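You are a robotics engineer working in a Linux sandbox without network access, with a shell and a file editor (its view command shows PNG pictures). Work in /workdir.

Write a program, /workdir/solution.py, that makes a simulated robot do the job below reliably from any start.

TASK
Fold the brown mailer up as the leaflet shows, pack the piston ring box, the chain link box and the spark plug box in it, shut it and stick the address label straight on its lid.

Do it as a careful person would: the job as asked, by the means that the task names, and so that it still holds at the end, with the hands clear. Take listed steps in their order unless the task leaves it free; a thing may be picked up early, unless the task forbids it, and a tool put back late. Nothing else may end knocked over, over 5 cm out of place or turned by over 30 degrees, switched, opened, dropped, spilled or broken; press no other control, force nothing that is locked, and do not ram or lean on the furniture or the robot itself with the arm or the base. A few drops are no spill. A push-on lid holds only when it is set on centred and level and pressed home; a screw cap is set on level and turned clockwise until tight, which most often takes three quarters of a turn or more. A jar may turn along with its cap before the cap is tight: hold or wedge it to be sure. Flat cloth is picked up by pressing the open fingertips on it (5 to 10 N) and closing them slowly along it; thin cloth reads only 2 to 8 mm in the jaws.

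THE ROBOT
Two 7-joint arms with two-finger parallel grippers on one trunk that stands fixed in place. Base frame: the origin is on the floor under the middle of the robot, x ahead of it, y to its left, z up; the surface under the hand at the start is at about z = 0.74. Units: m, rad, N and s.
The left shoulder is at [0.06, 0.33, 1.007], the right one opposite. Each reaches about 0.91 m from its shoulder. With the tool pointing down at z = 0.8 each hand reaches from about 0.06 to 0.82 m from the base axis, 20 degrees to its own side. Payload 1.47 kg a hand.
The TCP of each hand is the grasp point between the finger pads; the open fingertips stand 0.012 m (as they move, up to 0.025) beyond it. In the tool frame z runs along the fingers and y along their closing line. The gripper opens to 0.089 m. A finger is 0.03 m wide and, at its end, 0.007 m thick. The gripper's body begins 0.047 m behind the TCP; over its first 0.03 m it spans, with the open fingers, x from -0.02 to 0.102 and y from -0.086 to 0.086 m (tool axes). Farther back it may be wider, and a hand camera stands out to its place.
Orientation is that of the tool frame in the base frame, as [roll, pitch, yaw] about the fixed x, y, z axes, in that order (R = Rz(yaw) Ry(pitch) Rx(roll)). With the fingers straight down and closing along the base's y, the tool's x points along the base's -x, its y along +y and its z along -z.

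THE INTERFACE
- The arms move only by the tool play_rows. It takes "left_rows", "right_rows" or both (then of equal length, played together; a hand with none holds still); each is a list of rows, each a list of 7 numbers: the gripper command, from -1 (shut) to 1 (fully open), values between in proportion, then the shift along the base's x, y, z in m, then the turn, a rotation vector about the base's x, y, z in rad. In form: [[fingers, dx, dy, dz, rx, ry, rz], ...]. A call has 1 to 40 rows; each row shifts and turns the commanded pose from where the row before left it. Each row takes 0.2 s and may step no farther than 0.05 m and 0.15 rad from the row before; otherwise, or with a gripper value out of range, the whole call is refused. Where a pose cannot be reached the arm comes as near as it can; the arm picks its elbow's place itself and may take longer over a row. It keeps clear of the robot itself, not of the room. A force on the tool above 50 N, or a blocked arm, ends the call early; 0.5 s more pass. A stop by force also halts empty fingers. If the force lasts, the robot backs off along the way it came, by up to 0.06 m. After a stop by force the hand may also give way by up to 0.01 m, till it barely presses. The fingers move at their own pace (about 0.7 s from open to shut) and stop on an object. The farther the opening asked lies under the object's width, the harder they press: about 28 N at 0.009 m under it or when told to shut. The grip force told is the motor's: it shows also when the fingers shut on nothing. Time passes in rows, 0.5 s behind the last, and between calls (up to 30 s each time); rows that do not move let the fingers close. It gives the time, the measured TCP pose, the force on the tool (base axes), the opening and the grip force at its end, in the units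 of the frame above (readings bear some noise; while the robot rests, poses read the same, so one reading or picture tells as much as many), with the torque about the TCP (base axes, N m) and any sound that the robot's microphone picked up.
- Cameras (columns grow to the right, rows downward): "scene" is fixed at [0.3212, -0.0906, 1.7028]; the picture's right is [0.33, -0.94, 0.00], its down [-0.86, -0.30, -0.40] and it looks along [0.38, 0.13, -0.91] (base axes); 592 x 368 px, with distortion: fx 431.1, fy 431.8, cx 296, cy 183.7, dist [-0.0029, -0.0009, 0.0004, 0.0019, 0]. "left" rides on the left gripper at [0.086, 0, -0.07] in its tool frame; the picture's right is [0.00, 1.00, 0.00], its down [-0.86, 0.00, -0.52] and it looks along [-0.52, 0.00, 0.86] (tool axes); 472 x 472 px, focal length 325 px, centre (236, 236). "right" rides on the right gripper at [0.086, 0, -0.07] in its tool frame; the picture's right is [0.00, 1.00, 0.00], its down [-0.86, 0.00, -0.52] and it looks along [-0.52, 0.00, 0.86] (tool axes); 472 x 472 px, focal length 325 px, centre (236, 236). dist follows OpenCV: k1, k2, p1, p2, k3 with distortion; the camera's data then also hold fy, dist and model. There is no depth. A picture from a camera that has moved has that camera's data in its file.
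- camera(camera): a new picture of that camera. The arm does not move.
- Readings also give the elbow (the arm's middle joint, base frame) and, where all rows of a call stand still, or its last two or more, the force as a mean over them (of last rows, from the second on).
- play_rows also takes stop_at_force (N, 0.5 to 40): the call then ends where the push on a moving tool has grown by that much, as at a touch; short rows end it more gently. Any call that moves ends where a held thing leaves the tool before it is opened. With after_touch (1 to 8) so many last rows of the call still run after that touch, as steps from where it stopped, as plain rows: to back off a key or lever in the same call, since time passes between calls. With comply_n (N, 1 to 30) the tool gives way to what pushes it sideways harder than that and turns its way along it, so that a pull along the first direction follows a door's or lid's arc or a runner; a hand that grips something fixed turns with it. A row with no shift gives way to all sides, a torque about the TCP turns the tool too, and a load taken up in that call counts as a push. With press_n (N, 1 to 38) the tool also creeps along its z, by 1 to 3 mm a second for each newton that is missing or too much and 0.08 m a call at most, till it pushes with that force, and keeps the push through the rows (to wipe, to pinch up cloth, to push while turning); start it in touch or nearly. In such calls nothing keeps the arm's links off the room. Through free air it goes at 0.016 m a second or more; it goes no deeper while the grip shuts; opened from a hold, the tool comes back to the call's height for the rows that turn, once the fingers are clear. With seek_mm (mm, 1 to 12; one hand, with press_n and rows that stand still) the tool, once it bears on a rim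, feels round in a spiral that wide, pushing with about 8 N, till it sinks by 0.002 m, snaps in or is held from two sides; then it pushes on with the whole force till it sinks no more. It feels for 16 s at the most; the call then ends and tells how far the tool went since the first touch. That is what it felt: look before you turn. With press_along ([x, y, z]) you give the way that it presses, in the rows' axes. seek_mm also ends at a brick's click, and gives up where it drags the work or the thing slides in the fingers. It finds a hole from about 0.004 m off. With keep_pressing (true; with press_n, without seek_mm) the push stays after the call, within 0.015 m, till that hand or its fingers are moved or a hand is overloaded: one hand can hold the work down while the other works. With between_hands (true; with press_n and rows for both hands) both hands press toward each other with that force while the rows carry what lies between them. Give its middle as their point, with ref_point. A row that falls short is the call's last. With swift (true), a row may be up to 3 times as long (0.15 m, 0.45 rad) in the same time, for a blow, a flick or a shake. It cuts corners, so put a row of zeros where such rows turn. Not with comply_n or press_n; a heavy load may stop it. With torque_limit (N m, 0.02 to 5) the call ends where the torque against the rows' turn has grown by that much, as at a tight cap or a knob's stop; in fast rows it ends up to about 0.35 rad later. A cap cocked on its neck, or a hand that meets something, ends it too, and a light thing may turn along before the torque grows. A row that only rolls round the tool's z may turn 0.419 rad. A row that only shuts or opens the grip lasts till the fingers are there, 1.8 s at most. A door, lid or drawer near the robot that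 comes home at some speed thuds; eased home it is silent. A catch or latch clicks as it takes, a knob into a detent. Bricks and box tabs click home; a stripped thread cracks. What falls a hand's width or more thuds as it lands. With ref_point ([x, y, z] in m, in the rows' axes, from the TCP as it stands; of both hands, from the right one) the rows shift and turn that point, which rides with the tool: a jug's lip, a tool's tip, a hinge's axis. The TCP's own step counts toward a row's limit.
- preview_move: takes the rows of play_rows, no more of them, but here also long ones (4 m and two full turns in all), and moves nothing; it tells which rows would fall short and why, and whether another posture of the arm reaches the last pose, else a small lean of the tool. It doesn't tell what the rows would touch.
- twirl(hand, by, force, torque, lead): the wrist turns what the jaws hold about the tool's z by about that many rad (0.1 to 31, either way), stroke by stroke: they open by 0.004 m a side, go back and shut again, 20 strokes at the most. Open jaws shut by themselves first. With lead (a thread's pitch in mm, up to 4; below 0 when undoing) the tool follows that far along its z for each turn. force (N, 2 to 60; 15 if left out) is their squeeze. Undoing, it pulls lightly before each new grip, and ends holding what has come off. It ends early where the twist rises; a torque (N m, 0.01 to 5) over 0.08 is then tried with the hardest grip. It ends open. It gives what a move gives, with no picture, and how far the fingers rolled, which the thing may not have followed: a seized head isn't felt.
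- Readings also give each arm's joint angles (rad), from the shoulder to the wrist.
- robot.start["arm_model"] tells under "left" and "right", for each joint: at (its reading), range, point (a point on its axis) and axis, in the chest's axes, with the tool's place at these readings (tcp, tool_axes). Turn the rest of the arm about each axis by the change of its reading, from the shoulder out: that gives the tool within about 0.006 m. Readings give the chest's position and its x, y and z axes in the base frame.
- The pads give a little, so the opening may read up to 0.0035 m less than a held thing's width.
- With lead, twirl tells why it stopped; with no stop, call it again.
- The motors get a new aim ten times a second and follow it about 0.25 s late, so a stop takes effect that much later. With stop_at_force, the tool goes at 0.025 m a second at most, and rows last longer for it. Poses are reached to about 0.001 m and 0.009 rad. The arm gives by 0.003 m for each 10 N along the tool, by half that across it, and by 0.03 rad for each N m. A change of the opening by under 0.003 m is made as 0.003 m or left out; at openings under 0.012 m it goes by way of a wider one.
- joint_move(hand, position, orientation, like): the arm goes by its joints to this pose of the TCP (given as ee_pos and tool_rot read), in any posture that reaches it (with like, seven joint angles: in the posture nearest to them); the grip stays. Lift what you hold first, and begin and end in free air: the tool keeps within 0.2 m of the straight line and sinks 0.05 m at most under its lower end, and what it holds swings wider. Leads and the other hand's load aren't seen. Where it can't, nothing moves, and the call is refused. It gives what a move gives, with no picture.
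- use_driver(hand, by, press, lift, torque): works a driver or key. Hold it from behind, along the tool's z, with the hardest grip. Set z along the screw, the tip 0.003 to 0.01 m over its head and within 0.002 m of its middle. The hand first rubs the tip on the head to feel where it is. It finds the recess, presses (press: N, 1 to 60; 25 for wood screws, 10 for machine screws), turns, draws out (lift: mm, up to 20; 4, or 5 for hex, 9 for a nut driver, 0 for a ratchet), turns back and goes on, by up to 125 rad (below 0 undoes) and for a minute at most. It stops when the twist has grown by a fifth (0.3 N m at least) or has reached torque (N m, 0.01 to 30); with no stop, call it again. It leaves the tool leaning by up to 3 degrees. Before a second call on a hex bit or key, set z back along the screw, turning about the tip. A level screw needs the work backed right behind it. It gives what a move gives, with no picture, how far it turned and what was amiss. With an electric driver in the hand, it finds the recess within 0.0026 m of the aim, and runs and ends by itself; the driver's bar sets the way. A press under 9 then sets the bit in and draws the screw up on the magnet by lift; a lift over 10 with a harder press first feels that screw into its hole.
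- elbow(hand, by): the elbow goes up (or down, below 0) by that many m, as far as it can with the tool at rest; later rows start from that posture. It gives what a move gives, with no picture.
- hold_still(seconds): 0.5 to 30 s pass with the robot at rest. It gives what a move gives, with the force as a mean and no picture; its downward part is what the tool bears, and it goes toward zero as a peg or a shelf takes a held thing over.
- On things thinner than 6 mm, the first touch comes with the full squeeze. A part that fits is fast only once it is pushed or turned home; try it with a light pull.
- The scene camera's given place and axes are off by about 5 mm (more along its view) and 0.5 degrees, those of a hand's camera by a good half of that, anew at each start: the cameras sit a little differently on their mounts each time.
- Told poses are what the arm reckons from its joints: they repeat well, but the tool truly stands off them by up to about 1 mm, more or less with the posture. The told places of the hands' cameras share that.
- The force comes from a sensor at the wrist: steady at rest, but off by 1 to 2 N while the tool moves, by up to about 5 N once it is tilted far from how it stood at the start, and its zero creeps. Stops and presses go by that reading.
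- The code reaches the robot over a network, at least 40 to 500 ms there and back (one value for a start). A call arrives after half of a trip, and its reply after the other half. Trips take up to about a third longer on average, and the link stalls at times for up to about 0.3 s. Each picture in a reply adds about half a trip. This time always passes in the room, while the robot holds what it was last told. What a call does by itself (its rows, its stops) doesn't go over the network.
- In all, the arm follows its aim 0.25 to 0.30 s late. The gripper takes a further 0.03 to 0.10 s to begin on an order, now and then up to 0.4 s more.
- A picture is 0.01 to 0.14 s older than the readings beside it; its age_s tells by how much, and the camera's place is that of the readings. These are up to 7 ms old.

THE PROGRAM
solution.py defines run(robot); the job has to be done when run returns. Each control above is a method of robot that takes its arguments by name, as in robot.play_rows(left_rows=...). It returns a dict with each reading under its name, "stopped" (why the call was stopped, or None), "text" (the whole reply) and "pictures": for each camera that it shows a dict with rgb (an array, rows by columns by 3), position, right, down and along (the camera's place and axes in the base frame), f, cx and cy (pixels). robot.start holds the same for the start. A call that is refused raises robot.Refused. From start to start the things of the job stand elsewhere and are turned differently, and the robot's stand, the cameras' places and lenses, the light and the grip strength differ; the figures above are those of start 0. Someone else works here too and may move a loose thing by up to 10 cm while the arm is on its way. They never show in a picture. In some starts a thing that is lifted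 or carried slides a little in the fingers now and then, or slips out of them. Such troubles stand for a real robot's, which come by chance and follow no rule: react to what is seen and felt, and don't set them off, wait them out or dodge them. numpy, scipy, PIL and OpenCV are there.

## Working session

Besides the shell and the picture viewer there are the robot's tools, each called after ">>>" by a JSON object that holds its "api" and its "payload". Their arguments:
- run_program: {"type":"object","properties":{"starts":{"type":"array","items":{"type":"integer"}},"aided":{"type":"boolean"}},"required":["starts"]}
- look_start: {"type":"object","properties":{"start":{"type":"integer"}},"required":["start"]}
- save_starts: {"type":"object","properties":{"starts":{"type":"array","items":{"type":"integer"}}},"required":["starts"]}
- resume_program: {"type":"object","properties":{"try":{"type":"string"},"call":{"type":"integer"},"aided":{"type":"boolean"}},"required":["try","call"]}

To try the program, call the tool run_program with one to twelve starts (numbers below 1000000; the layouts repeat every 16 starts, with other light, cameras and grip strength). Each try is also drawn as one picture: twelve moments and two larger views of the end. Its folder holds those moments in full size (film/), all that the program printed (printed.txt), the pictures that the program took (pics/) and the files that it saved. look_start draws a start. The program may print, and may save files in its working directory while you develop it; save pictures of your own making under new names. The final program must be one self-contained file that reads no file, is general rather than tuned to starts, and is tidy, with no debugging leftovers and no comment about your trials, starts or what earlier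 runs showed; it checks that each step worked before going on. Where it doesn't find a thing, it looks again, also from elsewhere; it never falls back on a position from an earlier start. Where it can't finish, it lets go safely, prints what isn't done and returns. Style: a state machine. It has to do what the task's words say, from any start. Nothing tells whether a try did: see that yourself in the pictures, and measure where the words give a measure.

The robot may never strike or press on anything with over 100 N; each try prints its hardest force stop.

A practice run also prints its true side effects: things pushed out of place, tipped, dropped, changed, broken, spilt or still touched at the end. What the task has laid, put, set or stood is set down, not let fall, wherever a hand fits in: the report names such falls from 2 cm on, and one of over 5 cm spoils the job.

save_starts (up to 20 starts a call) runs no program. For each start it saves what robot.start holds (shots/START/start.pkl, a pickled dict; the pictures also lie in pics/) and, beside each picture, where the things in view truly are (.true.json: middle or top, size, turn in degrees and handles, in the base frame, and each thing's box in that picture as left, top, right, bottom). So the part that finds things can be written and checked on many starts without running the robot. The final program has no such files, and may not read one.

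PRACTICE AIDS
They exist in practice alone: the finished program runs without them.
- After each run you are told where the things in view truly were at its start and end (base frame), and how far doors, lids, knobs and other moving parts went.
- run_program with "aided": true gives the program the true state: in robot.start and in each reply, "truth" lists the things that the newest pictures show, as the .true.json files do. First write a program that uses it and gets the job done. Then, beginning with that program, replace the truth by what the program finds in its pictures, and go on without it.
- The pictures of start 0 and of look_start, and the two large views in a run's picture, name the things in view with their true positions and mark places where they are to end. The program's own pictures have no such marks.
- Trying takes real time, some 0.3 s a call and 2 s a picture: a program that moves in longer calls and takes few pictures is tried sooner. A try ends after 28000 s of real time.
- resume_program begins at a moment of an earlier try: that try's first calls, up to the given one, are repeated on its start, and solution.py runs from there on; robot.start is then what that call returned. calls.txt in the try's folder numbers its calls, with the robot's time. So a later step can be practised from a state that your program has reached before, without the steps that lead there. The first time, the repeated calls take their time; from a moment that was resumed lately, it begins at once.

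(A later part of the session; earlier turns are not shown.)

>>> {"api": "run_program", "payload": {"starts": [8,10,11,12,14,15], "aided": true}}

```text
start 8: the program ran to its end; ended at 60 s after 21 calls; force stops 0; side effects: none; picture: runs/091_start8/film.png
truly, at the start (base frame, m): brown mailer middle [0.614, 0.048, 0.741], turned -125.0 degrees; piston ring box middle [0.547, 0.376, 0.748], turned 129.0 degrees; brown mailer inside top [0.617, 0.045, 0.743], turned -125.0 degrees; chain link box middle [0.691, 0.371, 0.748], turned 46.0 degrees; spark plug box middle [0.498, 0.229, 0.75], turned -19.0 degrees; address label middle [0.713, -0.229, 0.815], turned -103.0 degrees; brown mailer right inner wall middle [0.504, -0.109, 0.741], turned to 0.0 degrees (shut 90.0, open 0.0); brown mailer right wall top middle [0.524, -0.081, 0.741], turned to 0.0 degrees (shut 90.0, open 0.0); brown mailer right outer wall middle [0.544, -0.053, 0.741], turned to -0.0 degrees (shut 90.0, open 0.0); brown mailer right front ear middle [0.481, 0.005, 0.741], turned to -0.0 degrees (shut 90.0, open 0.0); brown mailer right back ear middle [0.619, -0.092, 0.741], turned to 0.0 degrees (shut 90.0, open 0.0); brown mailer front wall middle [0.544, 0.097, 0.741], turned to 0.0 degrees (shut 90.0, open 0.0); brown mailer right lid wing middle [0.694, -0.134, 0.741], turned to 0.0 degrees (shut 90.0, open 0.0); brown mailer back wall middle [0.684, -0.001, 0.741], turned to -0.0 degrees (shut 90.0, open 0.0); new cylinder barrel middle [0.49, 0.528, 0.778], turned -90.0 degrees; label feeder middle [0.759, -0.24, 0.777], turned -103.0 degrees
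truly, at the end (base frame, m): brown mailer middle [0.614, 0.048, 0.741], turned -125.0 degrees; piston ring box middle [0.547, 0.376, 0.748], turned 129.0 degrees; brown mailer inside top [0.618, 0.046, 0.743], turned -125.0 degrees; chain link box middle [0.691, 0.371, 0.748], turned 46.0 degrees; spark plug box middle [0.498, 0.229, 0.75], turned -19.0 degrees; address label middle [0.713, -0.229, 0.815], turned -103.0 degrees; brown mailer front wall middle [0.545, 0.097, 0.742], turned to 0.0 degrees (shut 90.0, open 0.0); brown mailer back wall middle [0.685, -0.001, 0.741], turned to -0.0 degrees (shut 90.0, open 0.0); brown mailer left outer wall middle [0.685, 0.148, 0.742], turned to 0.0 degrees (shut 90.0, open 0.0); brown mailer left front ear middle [0.609, 0.187, 0.742], turned to 0.0 degrees (shut 90.0, open 0.0); brown mailer right outer wall middle [0.544, -0.052, 0.742], turned to 0.0 degrees (shut 90.0, open 0.0); brown mailer right front ear middle [0.482, 0.005, 0.742], turned to 0.0 degrees (shut 90.0, open 0.0); brown mailer left back ear middle [0.747, 0.091, 0.742], turned to 0.0 degrees (shut 90.0, open 0.0); brown mailer left wall top middle [0.705, 0.177, 0.742], turned to -0.0 degrees (shut 90.0, open 0.0); brown mailer right back ear middle [0.619, -0.092, 0.742], turned to 0.0 degrees (shut 90.0, open 0.0); brown mailer right wall top middle [0.524, -0.081, 0.742], turned to -0.0 degrees (shut 90.0, open 0.0)
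truly, parts that move: brown mailer right inner wall turns from 90 (shut) to 0 (open) degrees: 0 at the start, 0 to 0 on the way, -0 at the end; brown mailer right wall top turns from 90 (shut) to 0 (open) degrees: 0 at the start, 0 to 0 on the way, -0 at the end; brown mailer right outer wall turns from 90 (shut) to 0 (open) degrees: -0 at the start, -0 to -0 on the way, 0 at the end; brown mailer right front ear turns from 90 (shut) to 0 (open) degrees: -0 at the start, -0 to -0 on the way, 0 at the end; brown mailer right back ear turns from 90 (shut) to 0 (open) degrees: 0 at the start, 0 to 0 on the way, 0 at the end; brown mailer front wall turns from 90 (shut) to 0 (open) degrees: 0 at the start, 0 to 0 on the way, 0 at the end; brown mailer right lid wing turns from 90 (shut) to 0 (open) degrees: 0 at the start, 0 to 0 on the way, 0 at the end; brown mailer back wall turns from 90 (shut) to 0 (open) degrees: -0 at the start, -0 to -0 on the way, -0 at the end
survey@17:a move was cut short (out of reach); survey@18:a move was cut short (out of reach); survey@19:a move was cut short (out of reach); survey@20:a move was cut short (out of reach); survey@21:a move was cut short (out of reach); END; recover; 21

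start 10: the program ran to its end; ended at 1045 s after 503 calls; force stops 0; side effects: none; picture: runs/091_start10/film.png
truly, at the start (base frame, m): brown mailer middle [0.562, -0.09, 0.741], turned -113.0 degrees; piston ring box middle [0.608, 0.224, 0.748], turned -38.0 degrees; brown mailer inside top [0.566, -0.092, 0.743], turned -113.0 degrees; chain link box middle [0.701, 0.303, 0.748], turned -83.0 degrees; spark plug box middle [0.772, 0.105, 0.75], turned -34.0 degrees; address label middle [0.534, -0.377, 0.815], turned -95.0 degrees; label feeder middle [0.582, -0.381, 0.777], turned -95.0 degrees; brown mailer right back ear middle [0.596, -0.225, 0.741], turned to 0.0 degrees (shut 90.0, open 0.0); brown mailer right wall top middle [0.5, -0.235, 0.741], turned to 0.0 degrees (shut 90.0, open 0.0); brown mailer right inner wall middle [0.487, -0.266, 0.741], turned to 0.0 degrees (shut 90.0, open 0.0); brown mailer right outer wall middle [0.514, -0.203, 0.741], turned to -0.0 degrees (shut 90.0, open 0.0); brown mailer right lid wing middle [0.678, -0.251, 0.741], turned to 0.0 degrees (shut 90.0, open 0.0); new cylinder barrel middle [0.49, 0.428, 0.778], turned -90.0 degrees; brown mailer back wall middle [0.641, -0.124, 0.741], turned to -0.0 degrees (shut 90.0, open 0.0); brown mailer right front ear middle [0.441, -0.16, 0.741], turned to -0.0 degrees (shut 90.0, open 0.0); brown mailer lid middle [0.718, -0.156, 0.741], turned to -0.0 degrees (shut 90.0, open 0.0)
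truly, at the end (base frame, m): brown mailer middle [0.479, 0.001, 0.741], turned -90.0 degrees; piston ring box middle [0.5, 0.024, 0.751], turned -90.0 degrees; brown mailer inside top [0.483, 0.001, 0.743], turned -90.0 degrees; chain link box middle [0.501, -0.036, 0.751], turned 180.0 degrees; spark plug box middle [0.72, 0.129, 0.75], turned -90.0 degrees; address label middle [0.534, -0.377, 0.815], turned -95.0 degrees; brown mailer tuck flap middle [0.609, 0.001, 0.912], turned to 0.6 degrees (shut 90.0, open 0.0); brown mailer left lid wing middle [0.563, 0.103, 0.847], turned to -1.3 degrees (shut 90.0, open 0.0); brown mailer right lid wing middle [0.563, -0.102, 0.847], turned to -0.5 degrees (shut 90.0, open 0.0); brown mailer lid middle [0.563, 0.001, 0.847], turned to -36.3 degrees (shut 90.0, open 0.0); brown mailer right wall top middle [0.479, -0.087, 0.805], turned to 81.2 degrees (shut 90.0, open 0.0); brown mailer right outer wall middle [0.479, -0.09, 0.773], turned to 89.6 degrees (shut 90.0, open 0.0); brown mailer right inner wall middle [0.479, -0.083, 0.775], turned to 98.1 degrees (shut 90.0, open 0.0); brown mailer left back ear middle [0.508, 0.088, 0.771], turned to 89.5 degrees (shut 90.0, open 0.0); brown mailer left wall top middle [0.478, 0.088, 0.805], turned to 83.3 degrees (shut 90.0, open 0.0); brown mailer back wall middle [0.532, 0.001, 0.773], turned to 90.5 degrees (shut 90.0, open 0.0)
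truly, parts that move: brown mailer right back ear turns from 90 (shut) to 0 (open) degrees: 0 at the start, -56.4 to 152.6 on the way, 89.5 at the end; brown mailer right wall top turns from 90 (shut) to 0 (open) degrees: 0 at the start, -1 to 84.8 on the way, 81.2 at the end; brown mailer right inner wall turns from 90 (shut) to 0 (open) degrees: 0 at the start, 0 to 154.6 on the way, 98.1 at the end; brown mailer right outer wall turns from 90 (shut) to 0 (open) degrees: -0 at the start, -0.1 to 90.5 on the way, 89.6 at the end; brown mailer right lid wing turns from 90 (shut) to 0 (open) degrees: 0 at the start, -0.7 to 0.4 on the way, -0.5 at the end; brown mailer back wall turns from 90 (shut) to 0 (open) degrees: -0 at the start, -0 to 154.5 on the way, 90.5 at the end; brown mailer right front ear turns from 90 (shut) to 0 (open) degrees: -0 at the start, -32.3 to 152 on the way, 89.5 at the end; brown mailer lid turns from 90 (shut) to 0 (open) degrees: -0 at the start, -65.6 to 13.1 on the way, -36.3 at the end
pack@463:a move was cut short (out of reach); pack@473:a move was cut short (out of reach); pack@483:a move was cut short (out of reach); pack@493:a move was cut short (out of reach); pack@503:a move was cut short (out of reach); END; recover; 503

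start 11: the program ran to its end; ended at 1549 s after 650 calls; force stops 0; side effects: none; picture: runs/091_start11/film.png
truly, at the start (base frame, m): brown mailer middle [0.572, -0.012, 0.741], turned -108.0 degrees; piston ring box middle [0.441, 0.128, 0.748], turned 5.0 degrees; brown mailer inside top [0.576, -0.014, 0.743], turned -108.0 degrees; chain link box middle [0.497, 0.273, 0.748], turned 74.0 degrees; spark plug box middle [0.736, 0.283, 0.75], turned 40.0 degrees; address label middle [0.642, -0.333, 0.815], turned -122.0 degrees; brown mailer right inner wall middle [0.511, -0.194, 0.741], turned to 0.0 degrees (shut 90.0, open 0.0); brown mailer right wall top middle [0.522, -0.162, 0.741], turned to 0.0 degrees (shut 90.0, open 0.0); brown mailer right outer wall middle [0.533, -0.129, 0.741], turned to -0.0 degrees (shut 90.0, open 0.0); brown mailer right front ear middle [0.457, -0.091, 0.741], turned to -0.0 degrees (shut 90.0, open 0.0); brown mailer right back ear middle [0.616, -0.144, 0.741], turned to 0.0 degrees (shut 90.0, open 0.0); new cylinder barrel middle [0.49, 0.428, 0.778], turned -90.0 degrees; brown mailer right lid wing middle [0.7, -0.163, 0.741], turned to 0.0 degrees (shut 90.0, open 0.0); brown mailer front wall middle [0.491, 0.015, 0.741], turned to 0.0 degrees (shut 90.0, open 0.0); brown mailer back wall middle [0.653, -0.039, 0.741], turned to -0.0 degrees (shut 90.0, open 0.0); label feeder middle [0.683, -0.359, 0.777], turned -122.0 degrees
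truly, at the end (base frame, m): brown mailer middle [0.525, -0.007, 0.741], turned -89.0 degrees; address label middle [0.523, -0.028, 0.804], turned -90.0 degrees; brown mailer right wall top middle [0.526, -0.095, 0.805], turned to 80.0 degrees (shut 90.0, open 0.0); brown mailer left wall top middle [0.524, 0.08, 0.805], turned to 76.0 degrees (shut 90.0, open 0.0); brown mailer left lid wing middle [0.526, 0.071, 0.779], turned to 93.6 degrees (shut 90.0, open 0.0); brown mailer right lid wing middle [0.527, -0.084, 0.779], turned to 96.4 degrees (shut 90.0, open 0.0); brown mailer right outer wall middle [0.526, -0.098, 0.773], turned to 89.6 degrees (shut 90.0, open 0.0); brown mailer left outer wall middle [0.524, 0.084, 0.773], turned to 89.7 degrees (shut 90.0, open 0.0); brown mailer left inner wall middle [0.524, 0.077, 0.775], turned to 103.2 degrees (shut 90.0, open 0.0); brown mailer right inner wall middle [0.526, -0.091, 0.775], turned to 99.2 degrees (shut 90.0, open 0.0); brown mailer lid middle [0.526, -0.007, 0.802], turned to 91.5 degrees (shut 90.0, open 0.0); brown mailer back wall middle [0.579, -0.007, 0.773], turned to 91.0 degrees (shut 90.0, open 0.0); brown mailer front wall middle [0.471, -0.008, 0.773], turned to 89.4 degrees (shut 90.0, open 0.0); brown mailer tuck flap middle [0.474, -0.008, 0.772], turned to 88.1 degrees (shut 90.0, open 0.0); label feeder middle [0.682, -0.358, 0.777], turned -122.0 degrees; new cylinder barrel middle [0.49, 0.428, 0.778], turned -90.0 degrees
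truly, parts that move: brown mailer right inner wall turns from 90 (shut) to 0 (open) degrees: 0 at the start, 0 to 154.6 on the way, 99.2 at the end; brown mailer right wall top turns from 90 (shut) to 0 (open) degrees: 0 at the start, -0.4 to 85.1 on the way, 80 at the end; brown mailer right outer wall turns from 90 (shut) to 0 (open) degrees: -0 at the start, -0.1 to 90.5 on the way, 89.6 at the end; brown mailer right front ear turns from 90 (shut) to 0 (open) degrees: -0 at the start, -28.5 to 151.5 on the way, 89.5 at the end; brown mailer right back ear turns from 90 (shut) to 0 (open) degrees: 0 at the start, -54.4 to 150.4 on the way, 89.5 at the end; brown mailer right lid wing turns from 90 (shut) to 0 (open) degrees: 0 at the start, -1.2 to 162.8 on the way, 96.4 at the end; brown mailer front wall turns from 90 (shut) to 0 (open) degrees: 0 at the start, -2.8 to 147.2 on the way, 89.4 at the end; brown mailer back wall turns from 90 (shut) to 0 (open) degrees: -0 at the start, -0 to 153.9 on the way, 91 at the end
END; None; 650

start 12: the program ran to its end; ended at 1561 s after 691 calls; force stops 0; side effects: parcel lid is still touched; picture: runs/091_start12/film.png
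truly, at the start (base frame, m): brown mailer middle [0.585, 0.001, 0.741], turned -29.0 degrees; piston ring box middle [0.643, 0.332, 0.748], turned -124.0 degrees; brown mailer inside top [0.587, 0.005, 0.743], turned -29.0 degrees; chain link box middle [0.774, 0.306, 0.748], turned 135.0 degrees; spark plug box middle [0.475, 0.273, 0.75], turned -101.0 degrees; address label middle [0.699, -0.335, 0.815], turned -56.0 degrees; new cylinder barrel middle [0.49, 0.478, 0.778], turned -90.0 degrees; brown mailer left lid wing middle [0.577, 0.199, 0.741], turned to 0.0 degrees (shut 90.0, open 0.0); brown mailer left back ear middle [0.528, 0.129, 0.741], turned to 0.0 degrees (shut 90.0, open 0.0); new cylinder head middle [0.617, 0.478, 0.766], turned -90.0 degrees; brown mailer front wall middle [0.544, -0.073, 0.741], turned to 0.0 degrees (shut 90.0, open 0.0); brown mailer left front ear middle [0.447, -0.019, 0.741], turned to -0.0 degrees (shut 90.0, open 0.0); brown mailer left inner wall middle [0.417, 0.094, 0.741], turned to 0.0 degrees (shut 90.0, open 0.0); brown mailer left wall top middle [0.447, 0.077, 0.741], turned to -0.0 degrees (shut 90.0, open 0.0); brown mailer tuck flap middle [0.705, 0.22, 0.741], turned to -0.0 degrees (shut 90.0, open 0.0); brown mailer lid middle [0.667, 0.15, 0.741], turned to -0.0 degrees (shut 90.0, open 0.0)
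truly, at the end (base frame, m): address label middle [0.699, -0.335, 0.815], turned -56.0 degrees; brown mailer left wall top middle [0.467, 0.077, 0.805], turned to 79.8 degrees (shut 90.0, open 0.0); brown mailer left lid wing middle [0.468, 0.068, 0.779], turned to 93.4 degrees (shut 90.0, open 0.0); brown mailer left inner wall middle [0.467, 0.074, 0.775], turned to 99.5 degrees (shut 90.0, open 0.0); brown mailer front wall middle [0.412, -0.009, 0.773], turned to 89.3 degrees (shut 90.0, open 0.0); brown mailer left outer wall middle [0.467, 0.081, 0.773], turned to 89.6 degrees (shut 90.0, open 0.0); brown mailer lid middle [0.466, -0.01, 0.802], turned to 91.5 degrees (shut 90.0, open 0.0); brown mailer back wall middle [0.519, -0.011, 0.773], turned to 91.0 degrees (shut 90.0, open 0.0); brown mailer right lid wing middle [0.466, -0.087, 0.779], turned to 96.7 degrees (shut 90.0, open 0.0); brown mailer right wall top middle [0.465, -0.098, 0.805], turned to 76.2 degrees (shut 90.0, open 0.0); brown mailer right inner wall middle [0.465, -0.094, 0.775], turned to 103.0 degrees (shut 90.0, open 0.0); brown mailer right outer wall middle [0.465, -0.101, 0.773], turned to 89.7 degrees (shut 90.0, open 0.0); label feeder middle [0.739, -0.309, 0.777], turned -56.0 degrees; new cylinder barrel middle [0.49, 0.478, 0.778], turned -90.0 degrees
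truly, parts that move: brown mailer left lid wing turns from 90 (shut) to 0 (open) degrees: 0 at the start, -1.5 to 158.4 on the way, 93.4 at the end; brown mailer left back ear turns from 90 (shut) to 0 (open) degrees: 0 at the start, -58.4 to 157.1 on the way, 89.5 at the end; brown mailer front wall turns from 90 (shut) to 0 (open) degrees: 0 at the start, -2.2 to 147.9 on the way, 89.3 at the end; brown mailer left front ear turns from 90 (shut) to 0 (open) degrees: -0 at the start, -31.5 to 153.5 on the way, 89.5 at the end; brown mailer left inner wall turns from 90 (shut) to 0 (open) degrees: 0 at the start, 0 to 154.6 on the way, 99.5 at the end; brown mailer left wall top turns from 90 (shut) to 0 (open) degrees: -0 at the start, -0 to 84.5 on the way, 79.8 at the end; brown mailer tuck flap turns from 90 (shut) to 0 (open) degrees: -0 at the start, -0 to 107.5 on the way, 88.1 at the end; brown mailer lid turns from 90 (shut) to 0 (open) degrees: -0 at the start, -65.9 to 91.5 on the way, 91.5 at the end
lock_side@442:the tabs have not clicked into the slots; shut@672:the lid does not stay shut; shut@677:the front wall is not between the jaws; shut@684:the front wall is not between the jaws; shut@691:the front wall is not between the jaws; END; recover; 691

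start 14: the program ran to its end; ended at 1280 s after 581 calls; force stops 1, the hardest at 50 N; side effects: none; picture: runs/091_start14/film.png
truly, at the start (base frame, m): brown mailer middle [0.528, 0.063, 0.741], turned -91.0 degrees; piston ring box middle [0.742, 0.257, 0.748], turned -129.0 degrees; brown mailer inside top [0.532, 0.062, 0.743], turned -91.0 degrees; chain link box middle [0.659, 0.275, 0.748], turned -154.0 degrees; spark plug box middle [0.634, 0.371, 0.75], turned 124.0 degrees; address label middle [0.582, -0.234, 0.815], turned -118.0 degrees; brown mailer right front ear middle [0.442, -0.047, 0.741], turned to -0.0 degrees (shut 90.0, open 0.0); brown mailer right wall top middle [0.525, -0.095, 0.741], turned to 0.0 degrees (shut 90.0, open 0.0); brown mailer right inner wall middle [0.525, -0.129, 0.741], turned to 0.0 degrees (shut 90.0, open 0.0); brown mailer right outer wall middle [0.526, -0.06, 0.741], turned to -0.0 degrees (shut 90.0, open 0.0); new camshaft middle [0.43, 0.676, 0.768], turned -90.0 degrees; brown mailer right back ear middle [0.61, -0.05, 0.741], turned to 0.0 degrees (shut 90.0, open 0.0); brown mailer front wall middle [0.443, 0.064, 0.741], turned to 0.0 degrees (shut 90.0, open 0.0); label feeder middle [0.625, -0.257, 0.777], turned -118.0 degrees; new cylinder barrel middle [0.44, 0.528, 0.778], turned -90.0 degrees; dowel block middle [0.43, 0.757, 0.749], turned -90.0 degrees
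truly, at the end (base frame, m): brown mailer middle [0.421, 0.08, 0.741], turned -90.0 degrees; address label middle [0.582, -0.234, 0.815], turned -118.0 degrees; brown mailer lid middle [0.422, 0.08, 0.802], turned to 91.3 degrees (shut 90.0, open 0.0); brown mailer right wall top middle [0.421, -0.007, 0.805], turned to 76.7 degrees (shut 90.0, open 0.0); brown mailer front wall middle [0.367, 0.081, 0.773], turned to 89.2 degrees (shut 90.0, open 0.0); brown mailer tuck flap middle [0.37, 0.081, 0.772], turned to 88.2 degrees (shut 90.0, open 0.0); brown mailer right lid wing middle [0.422, 0.003, 0.779], turned to 95.6 degrees (shut 90.0, open 0.0); brown mailer left wall top middle [0.422, 0.168, 0.805], turned to 80.5 degrees (shut 90.0, open 0.0); brown mailer right inner wall middle [0.421, -0.004, 0.775], turned to 102.4 degrees (shut 90.0, open 0.0); brown mailer right outer wall middle [0.421, -0.011, 0.773], turned to 89.7 degrees (shut 90.0, open 0.0); brown mailer left lid wing middle [0.423, 0.158, 0.779], turned to 94.1 degrees (shut 90.0, open 0.0); brown mailer left inner wall middle [0.422, 0.164, 0.775], turned to 98.7 degrees (shut 90.0, open 0.0); brown mailer back wall middle [0.475, 0.08, 0.773], turned to 91.2 degrees (shut 90.0, open 0.0); brown mailer left outer wall middle [0.422, 0.171, 0.773], turned to 89.6 degrees (shut 90.0, open 0.0); new cylinder barrel middle [0.44, 0.528, 0.778], turned -90.0 degrees; new cylinder head middle [0.567, 0.528, 0.766], turned -90.0 degrees
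truly, parts that move: brown mailer right front ear turns from 90 (shut) to 0 (open) degrees: -0 at the start, -30.4 to 151.1 on the way, 89.5 at the end; brown mailer right wall top turns from 90 (shut) to 0 (open) degrees: 0 at the start, 0 to 82.4 on the way, 76.7 at the end; brown mailer right inner wall turns from 90 (shut) to 0 (open) degrees: 0 at the start, 0 to 154.5 on the way, 102.4 at the end; brown mailer right outer wall turns from 90 (shut) to 0 (open) degrees: -0 at the start, -0 to 90.5 on the way, 89.7 at the end; brown mailer right back ear turns from 90 (shut) to 0 (open) degrees: 0 at the start, -61 to 150.9 on the way, 89.5 at the end; brown mailer front wall turns from 90 (shut) to 0 (open) degrees: 0 at the start, -3.1 to 147.6 on the way, 89.2 at the end; brown mailer back wall turns from 90 (shut) to 0 (open) degrees: -0 at the start, -0 to 155.9 on the way, 91.2 at the end; brown mailer left outer wall turns from 90 (shut) to 0 (open) degrees: -0 at the start, -0.1 to 90.5 on the way, 89.6 at the end
push_parcel@553:a move was cut short (out of reach); push_parcel@560:a move was cut short (out of reach); push_parcel@567:a move was cut short (out of reach); push_parcel@574:a move was cut short (out of reach); push_parcel@581:a move was cut short (out of reach); END; recover; 581

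start 15: the program ran to its end; ended at 1136 s after 468 calls; force stops 0; side effects: none; picture: runs/091_start15/film.png
truly, at the start (base frame, m): brown mailer middle [0.562, 0.033, 0.741], turned -107.0 degrees; piston ring box middle [0.671, 0.363, 0.748], turned 52.0 degrees; brown mailer inside top [0.565, 0.032, 0.743], turned -107.0 degrees; chain link box middle [0.773, 0.255, 0.748], turned -103.0 degrees; spark plug box middle [0.773, 0.358, 0.75], turned 93.0 degrees; address label middle [0.692, -0.324, 0.815], turned -97.0 degrees; brown mailer right inner wall middle [0.505, -0.15, 0.741], turned to 0.0 degrees (shut 90.0, open 0.0); brown mailer right wall top middle [0.515, -0.117, 0.741], turned to 0.0 degrees (shut 90.0, open 0.0); brown mailer right front ear middle [0.449, -0.049, 0.741], turned to -0.0 degrees (shut 90.0, open 0.0); brown mailer right outer wall middle [0.526, -0.084, 0.741], turned to -0.0 degrees (shut 90.0, open 0.0); brown mailer right back ear middle [0.609, -0.098, 0.741], turned to 0.0 degrees (shut 90.0, open 0.0); brown mailer left front ear middle [0.514, 0.164, 0.741], turned to -0.0 degrees (shut 90.0, open 0.0); brown mailer front wall middle [0.48, 0.058, 0.741], turned to 0.0 degrees (shut 90.0, open 0.0); brown mailer left wall top middle [0.608, 0.183, 0.741], turned to 0.0 degrees (shut 90.0, open 0.0); brown mailer left inner wall middle [0.618, 0.216, 0.741], turned to 0.0 degrees (shut 90.0, open 0.0); brown mailer left outer wall middle [0.598, 0.15, 0.741], turned to -0.0 degrees (shut 90.0, open 0.0)
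truly, at the end (base frame, m): brown mailer middle [0.529, 0.007, 0.741], turned -90.0 degrees; piston ring box middle [0.549, 0.035, 0.751], turned 0.0 degrees; brown mailer inside top [0.533, 0.007, 0.743], turned -90.0 degrees; chain link box middle [0.552, -0.03, 0.751], turned 179.0 degrees; spark plug box middle [0.773, 0.358, 0.75], turned 93.0 degrees; address label middle [0.692, -0.324, 0.815], turned -97.0 degrees; brown mailer right lid wing middle [0.612, -0.096, 0.848], turned to -1.0 degrees (shut 90.0, open 0.0); brown mailer tuck flap middle [0.656, 0.007, 0.915], turned to 0.6 degrees (shut 90.0, open 0.0); brown mailer right wall top middle [0.529, -0.08, 0.805], turned to 79.9 degrees (shut 90.0, open 0.0); brown mailer lid middle [0.611, 0.007, 0.848], turned to -34.5 degrees (shut 90.0, open 0.0); brown mailer right outer wall middle [0.529, -0.084, 0.773], turned to 89.6 degrees (shut 90.0, open 0.0); finned cam cover middle [0.785, 0.482, 0.752], turned -90.0 degrees; brown mailer right inner wall middle [0.529, -0.077, 0.775], turned to 99.4 degrees (shut 90.0, open 0.0); new cylinder head middle [0.667, 0.478, 0.766], turned -90.0 degrees; top end leaflet middle [0.994, 0.495, 0.873], turned -90.0 degrees; brown mailer back wall middle [0.582, 0.007, 0.773], turned to 90.5 degrees (shut 90.0, open 0.0)
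truly, parts that move: brown mailer right inner wall turns from 90 (shut) to 0 (open) degrees: 0 at the start, 0 to 154.6 on the way, 99.4 at the end; brown mailer right wall top turns from 90 (shut) to 0 (open) degrees: 0 at the start, -0.7 to 84.2 on the way, 79.9 at the end; brown mailer right front ear turns from 90 (shut) to 0 (open) degrees: -0 at the start, -32.5 to 149.9 on the way, 89.5 at the end; brown mailer right outer wall turns from 90 (shut) to 0 (open) degrees: -0 at the start, -0.1 to 90.5 on the way, 89.6 at the end; brown mailer right back ear turns from 90 (shut) to 0 (open) degrees: 0 at the start, -45.4 to 151.1 on the way, 89.5 at the end; brown mailer left front ear turns from 90 (shut) to 0 (open) degrees: -0 at the start, -32.5 to 153.2 on the way, 89.5 at the end; brown mailer front wall turns from 90 (shut) to 0 (open) degrees: 0 at the start, -3.9 to 148.1 on the way, 89.9 at the end; brown mailer left wall top turns from 90 (shut) to 0 (open) degrees: 0 at the start, -0.9 to 84.7 on the way, 82.3 at the end
pack@436:a move was cut short (out of reach); pack@444:a move was cut short (out of reach); pack@452:a move was cut short (out of reach); pack@460:a move was cut short (out of reach); pack@468:a move was cut short (out of reach); END; recover; 468
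```

```bash
cd /workdir; ls; wc -l src/*.py; ls runs | tail -20; cat t.sh; cat dev.sh
```

```text
bak089
big.py
clr.py
dev.sh
e.py
ed.py
geo.py
kin.py
last.sh
lib.py
mk.sh
mont.py
pics
runs
shots
solution.py
src
start0
steps.py
t.sh
tmp
   71 src/a_head.py
   82 src/b_model.py
  258 src/c_vision.py
  313 src/d_motion.py
   69 src/e_plan.py
  373 src/f_job.py
  210 src/g_fold.py
   39 src/h_pack.py
  113 src/i_shut.py
  114 src/j_label.py
  100 src/k_main.py
   76 src/z_dev.py
 1818 total
087_start0
088_start0
088_start13
088_start3
088_start9
089_start0
089_start13
089_start9
090_start1
090_start2
090_start4
090_start5
090_start6
090_start7
091_start10
091_start11
091_start12
091_start14
091_start15
091_start8
#!/bin/bash
# t.sh RUN FROM TO : trace lines between two call numbers
d=$(ls -d /workdir/runs/$1* | head -1)
awk -v a=${2:-0} -v b=${3:-9999} '$1+0>0{n=$1+0} n>=a&&n<=b' $d/trace.txt | sed -E 's/ t[0-9]+ / /; s/-0\b([^.])/0\1/g; s/\|g0\.[0-9]\]/]/g; s/ +$//; s/[a-z_]+:[0-9]+\/([a-z_]+):[0-9]+/\1/; s/stopped in //; s/ L\[-17[456] (9|1[012]) 2(49|50|51)\|[^]]*\]//; s/ R\[17[456] (9|1[012]) 2(49|50|51)\|[^]]*\]//' | cut -c1-${W:-170}
#!/bin/bash
# dev.sh "stopstate,stopstate" ck files...
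cd /workdir; cat src/[a-y]_*.py src/z_dev.py > solution.py
python3 - "$@" <<'P'
import sys,os
open('solution.py','a').write(f"MAXTR={os.environ.get('MAXTR',0)}\nOVERRIDE={os.environ.get('OV','')!r}\nSTOP={sys.argv[1].split(',')!r}\nCK={[open(f).read() for f in sys.argv[2:]]!r}\n")
P
python3 -c "import ast;ast.parse(open('solution.py').read())" && (python3 -m pyflakes solution.py 2>/dev/null | head)
```

```bash
cd /workdir; cat src/a_head.py src/b_model.py
```

```text
"""Folds the mailer, packs the three boxes, shuts it and sticks the address label on its lid.

Lengths are in mm and angles in degrees. The world frame lies on the table top under the robot's middle:
x to the robot's right, y ahead, z up. A place is (x, y, turn). A hand's pose is
(x, y, z of the shut fingertips, lean of the wrist toward x, toward y, bearing of the hand's camera).
"""
import re
from collections import Counter
from contextlib import suppress
from itertools import product

import cv2
import numpy as np
from scipy import ndimage
from scipy.optimize import least_squares
from scipy.spatial.transform import Rotation

LEFT, RIGHT = -1, 1
SIDES = (LEFT, RIGHT)
NAME = {LEFT: 'left', RIGHT: 'right'}
UP = np.array([0.0, 0.0, 1.0])
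BASE_TO_WORLD = np.array([[0.0, -1, 0], [1, 0, 0], [0, 0, 1]])
TABLE_HEIGHT = 740.0


class Trouble(Exception):
    """A step did not go as it should."""


def require(condition, complaint):
    if not condition:
        raise Trouble(complaint)


def sin(angle):
    return np.sin(np.radians(angle))


def cos(angle):
    return np.cos(np.radians(angle))


def norm(vector):
    return np.linalg.norm(vector, axis=-1)


def wrap(angle, period=360):
    return (angle + period / 2) % period - period / 2


def turned(*vector):
    """The matrix of a rotation vector."""
    return cv2.Rodrigues(np.radians(np.array(vector, float)))[0]


def to_world(place, points):
    """Points (x, y) or (x, y, z) of a thing at this place, in the world frame."""
    points = np.array(points, float)
    points[..., :2] = points[..., :2] @ turned(0, 0, place[2])[:2, :2].T + place[:2]
    return points


def to_local(place, points):
    points = np.array(points, float)
    points[..., :2] = (points[..., :2] - place[:2]) @ turned(0, 0, place[2])[:2, :2]
    return points


def from_base(position):
    return BASE_TO_WORLD @ np.array(position) * 1000 - TABLE_HEIGHT * UP


# Shapes: every thing is a list of convex solids, each given by its corners.

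CARD = 3.0
BOXES = {'piston ring box': ('red', (56, 56, 16)), 'chain link box': ('blue', (50, 32, 16)),
         'spark plug box': ('yellow', (78, 20, 20))}
LABEL_SIZE = (90, 70)
FEEDER_HEIGHT = 75.0


def both_halves(outline):
    return outline + [(-x, y) for x, y in reversed(outline)]


def rectangle(x0, x1, y0, y1):
    return [(x0, y0), (x1, y0), (x1, y1), (x0, y1)]


def prism(outline, low, high):
    return np.array([(x, y, z) for z in (low, high) for x, y in outline], float)


def mailer_panels():
    """name: (the panel it hangs on, a point on its crease, the way from the crease outward, its outlines)."""
    tuck = [(75, 221.6)] + [(55 + 20 * cos(a), 257.7 + 20 * sin(a)) for a in (0, 30, 60, 90)]
    panels = {
        'base': (None, None, None, [rectangle(-91, 91, -54, 54)]),
        'front': ('base', (0, -54), (0, -1), [rectangle(-87.5, 87.5, -116.5, -54)]),
        'back': ('base', (0, 54), (0, 1), [rectangle(-87.5, 87.5, 54, 117.2)]),
        'lid': ('back', (0, 117.2), (0, 1), [rectangle(-79.5, 79.5, 117.2, 221.6)]),
        'tuck': ('lid', (0, 221.6), (0, 1), [both_halves(tuck)]),
    }
    right_half = {
        'front ear': ('front', 87.5, [[(87.5, -56.5), (132.5, -56.5), (136.8, -60), (136.8, -99), (112, -113),
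                                       (87.5, -114.5)]]),
        'back ear': ('back', 87.5, [[(87.5, 57), (132.5, 57), (136.8, 60.5), (136.8, 99), (112, 113), (87.5, 115)]]),
        'wing': ('lid', 79.5, [[(79.5, 118.5), (90, 120.5), (105, 129.5), (120, 144.5), (133.2, 164), (133.2, 195.5),
                                (79.5, 215)]]),
        'outer': ('base', 91, [rectangle(91, 154, -55, 55)]),
        'rim': ('outer', 154, [rectangle(154, 160.7, -53, 53)]),
        'inner': ('rim', 160.7, [[(160.7, -51), (221.2, -48.2), (221.2, 48.2), (160.7, 51)],
                                 rectangle(221, 223.6, 19, 38), rectangle(221, 223.6, -38, -19)]),
    }
    for side in SIDES:
        for name, (parent, x, outlines) in right_half.items():
            panels[name, side] = ((parent, side) if parent in right_half else parent, (side * x, 0), (side, 0),
                                  [[(side * px, py) for px, py in outline] for outline in outlines])
    return {name: (*rest, [prism(outline, 0, CARD) for outline in outlines])
            for name, (*rest, outlines) in panels.items()}


PANELS = mailer_panels()
SWING = {'front': (0, 100), 'back': (0, 100), 'lid': (-60, 92), 'tuck': (-10, 120), 'front ear': (-50, 120),
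         'back ear': (-50, 120), 'wing': (-10, 120), 'outer': (0, 91), 'rim': (0, 95), 'inner': (0, 150)}


def swing_of(name):
    """The least and the greatest angle at which a crease can be found."""
    return SWING[name if name in SWING else name[0]]


def mailer_shape(folds):
    """The mailer with its creases at these angles; those left out lie flat."""
    moves, solids = {}, []
    for name, (parent, crease, outward, flat) in PANELS.items():
        turn, shift = moves.get(parent, (np.eye(3), np.zeros(3)))
        if folds.get(name):
            fold, crease = turned(outward[1] * folds[name], -outward[0] * folds[name], 0), np.r_[crease, CARD / 2]
            turn, shift = turn @ fold, shift + turn @ (crease - fold @ crease)
        moves[name] = turn, shift
        solids += [solid @ turn.T + shift for solid in flat]
    return solids


def block(size, foot=0.0):
    return [prism(rectangle(-size[0] / 2, size[0] / 2, -size[1] / 2, size[1] / 2), foot, foot + size[2])]


def placed(shape, place):
    corners = to_world(place, np.vstack(shape))
    return np.split(corners, np.cumsum([len(solid) for solid in shape])[:-1])
```

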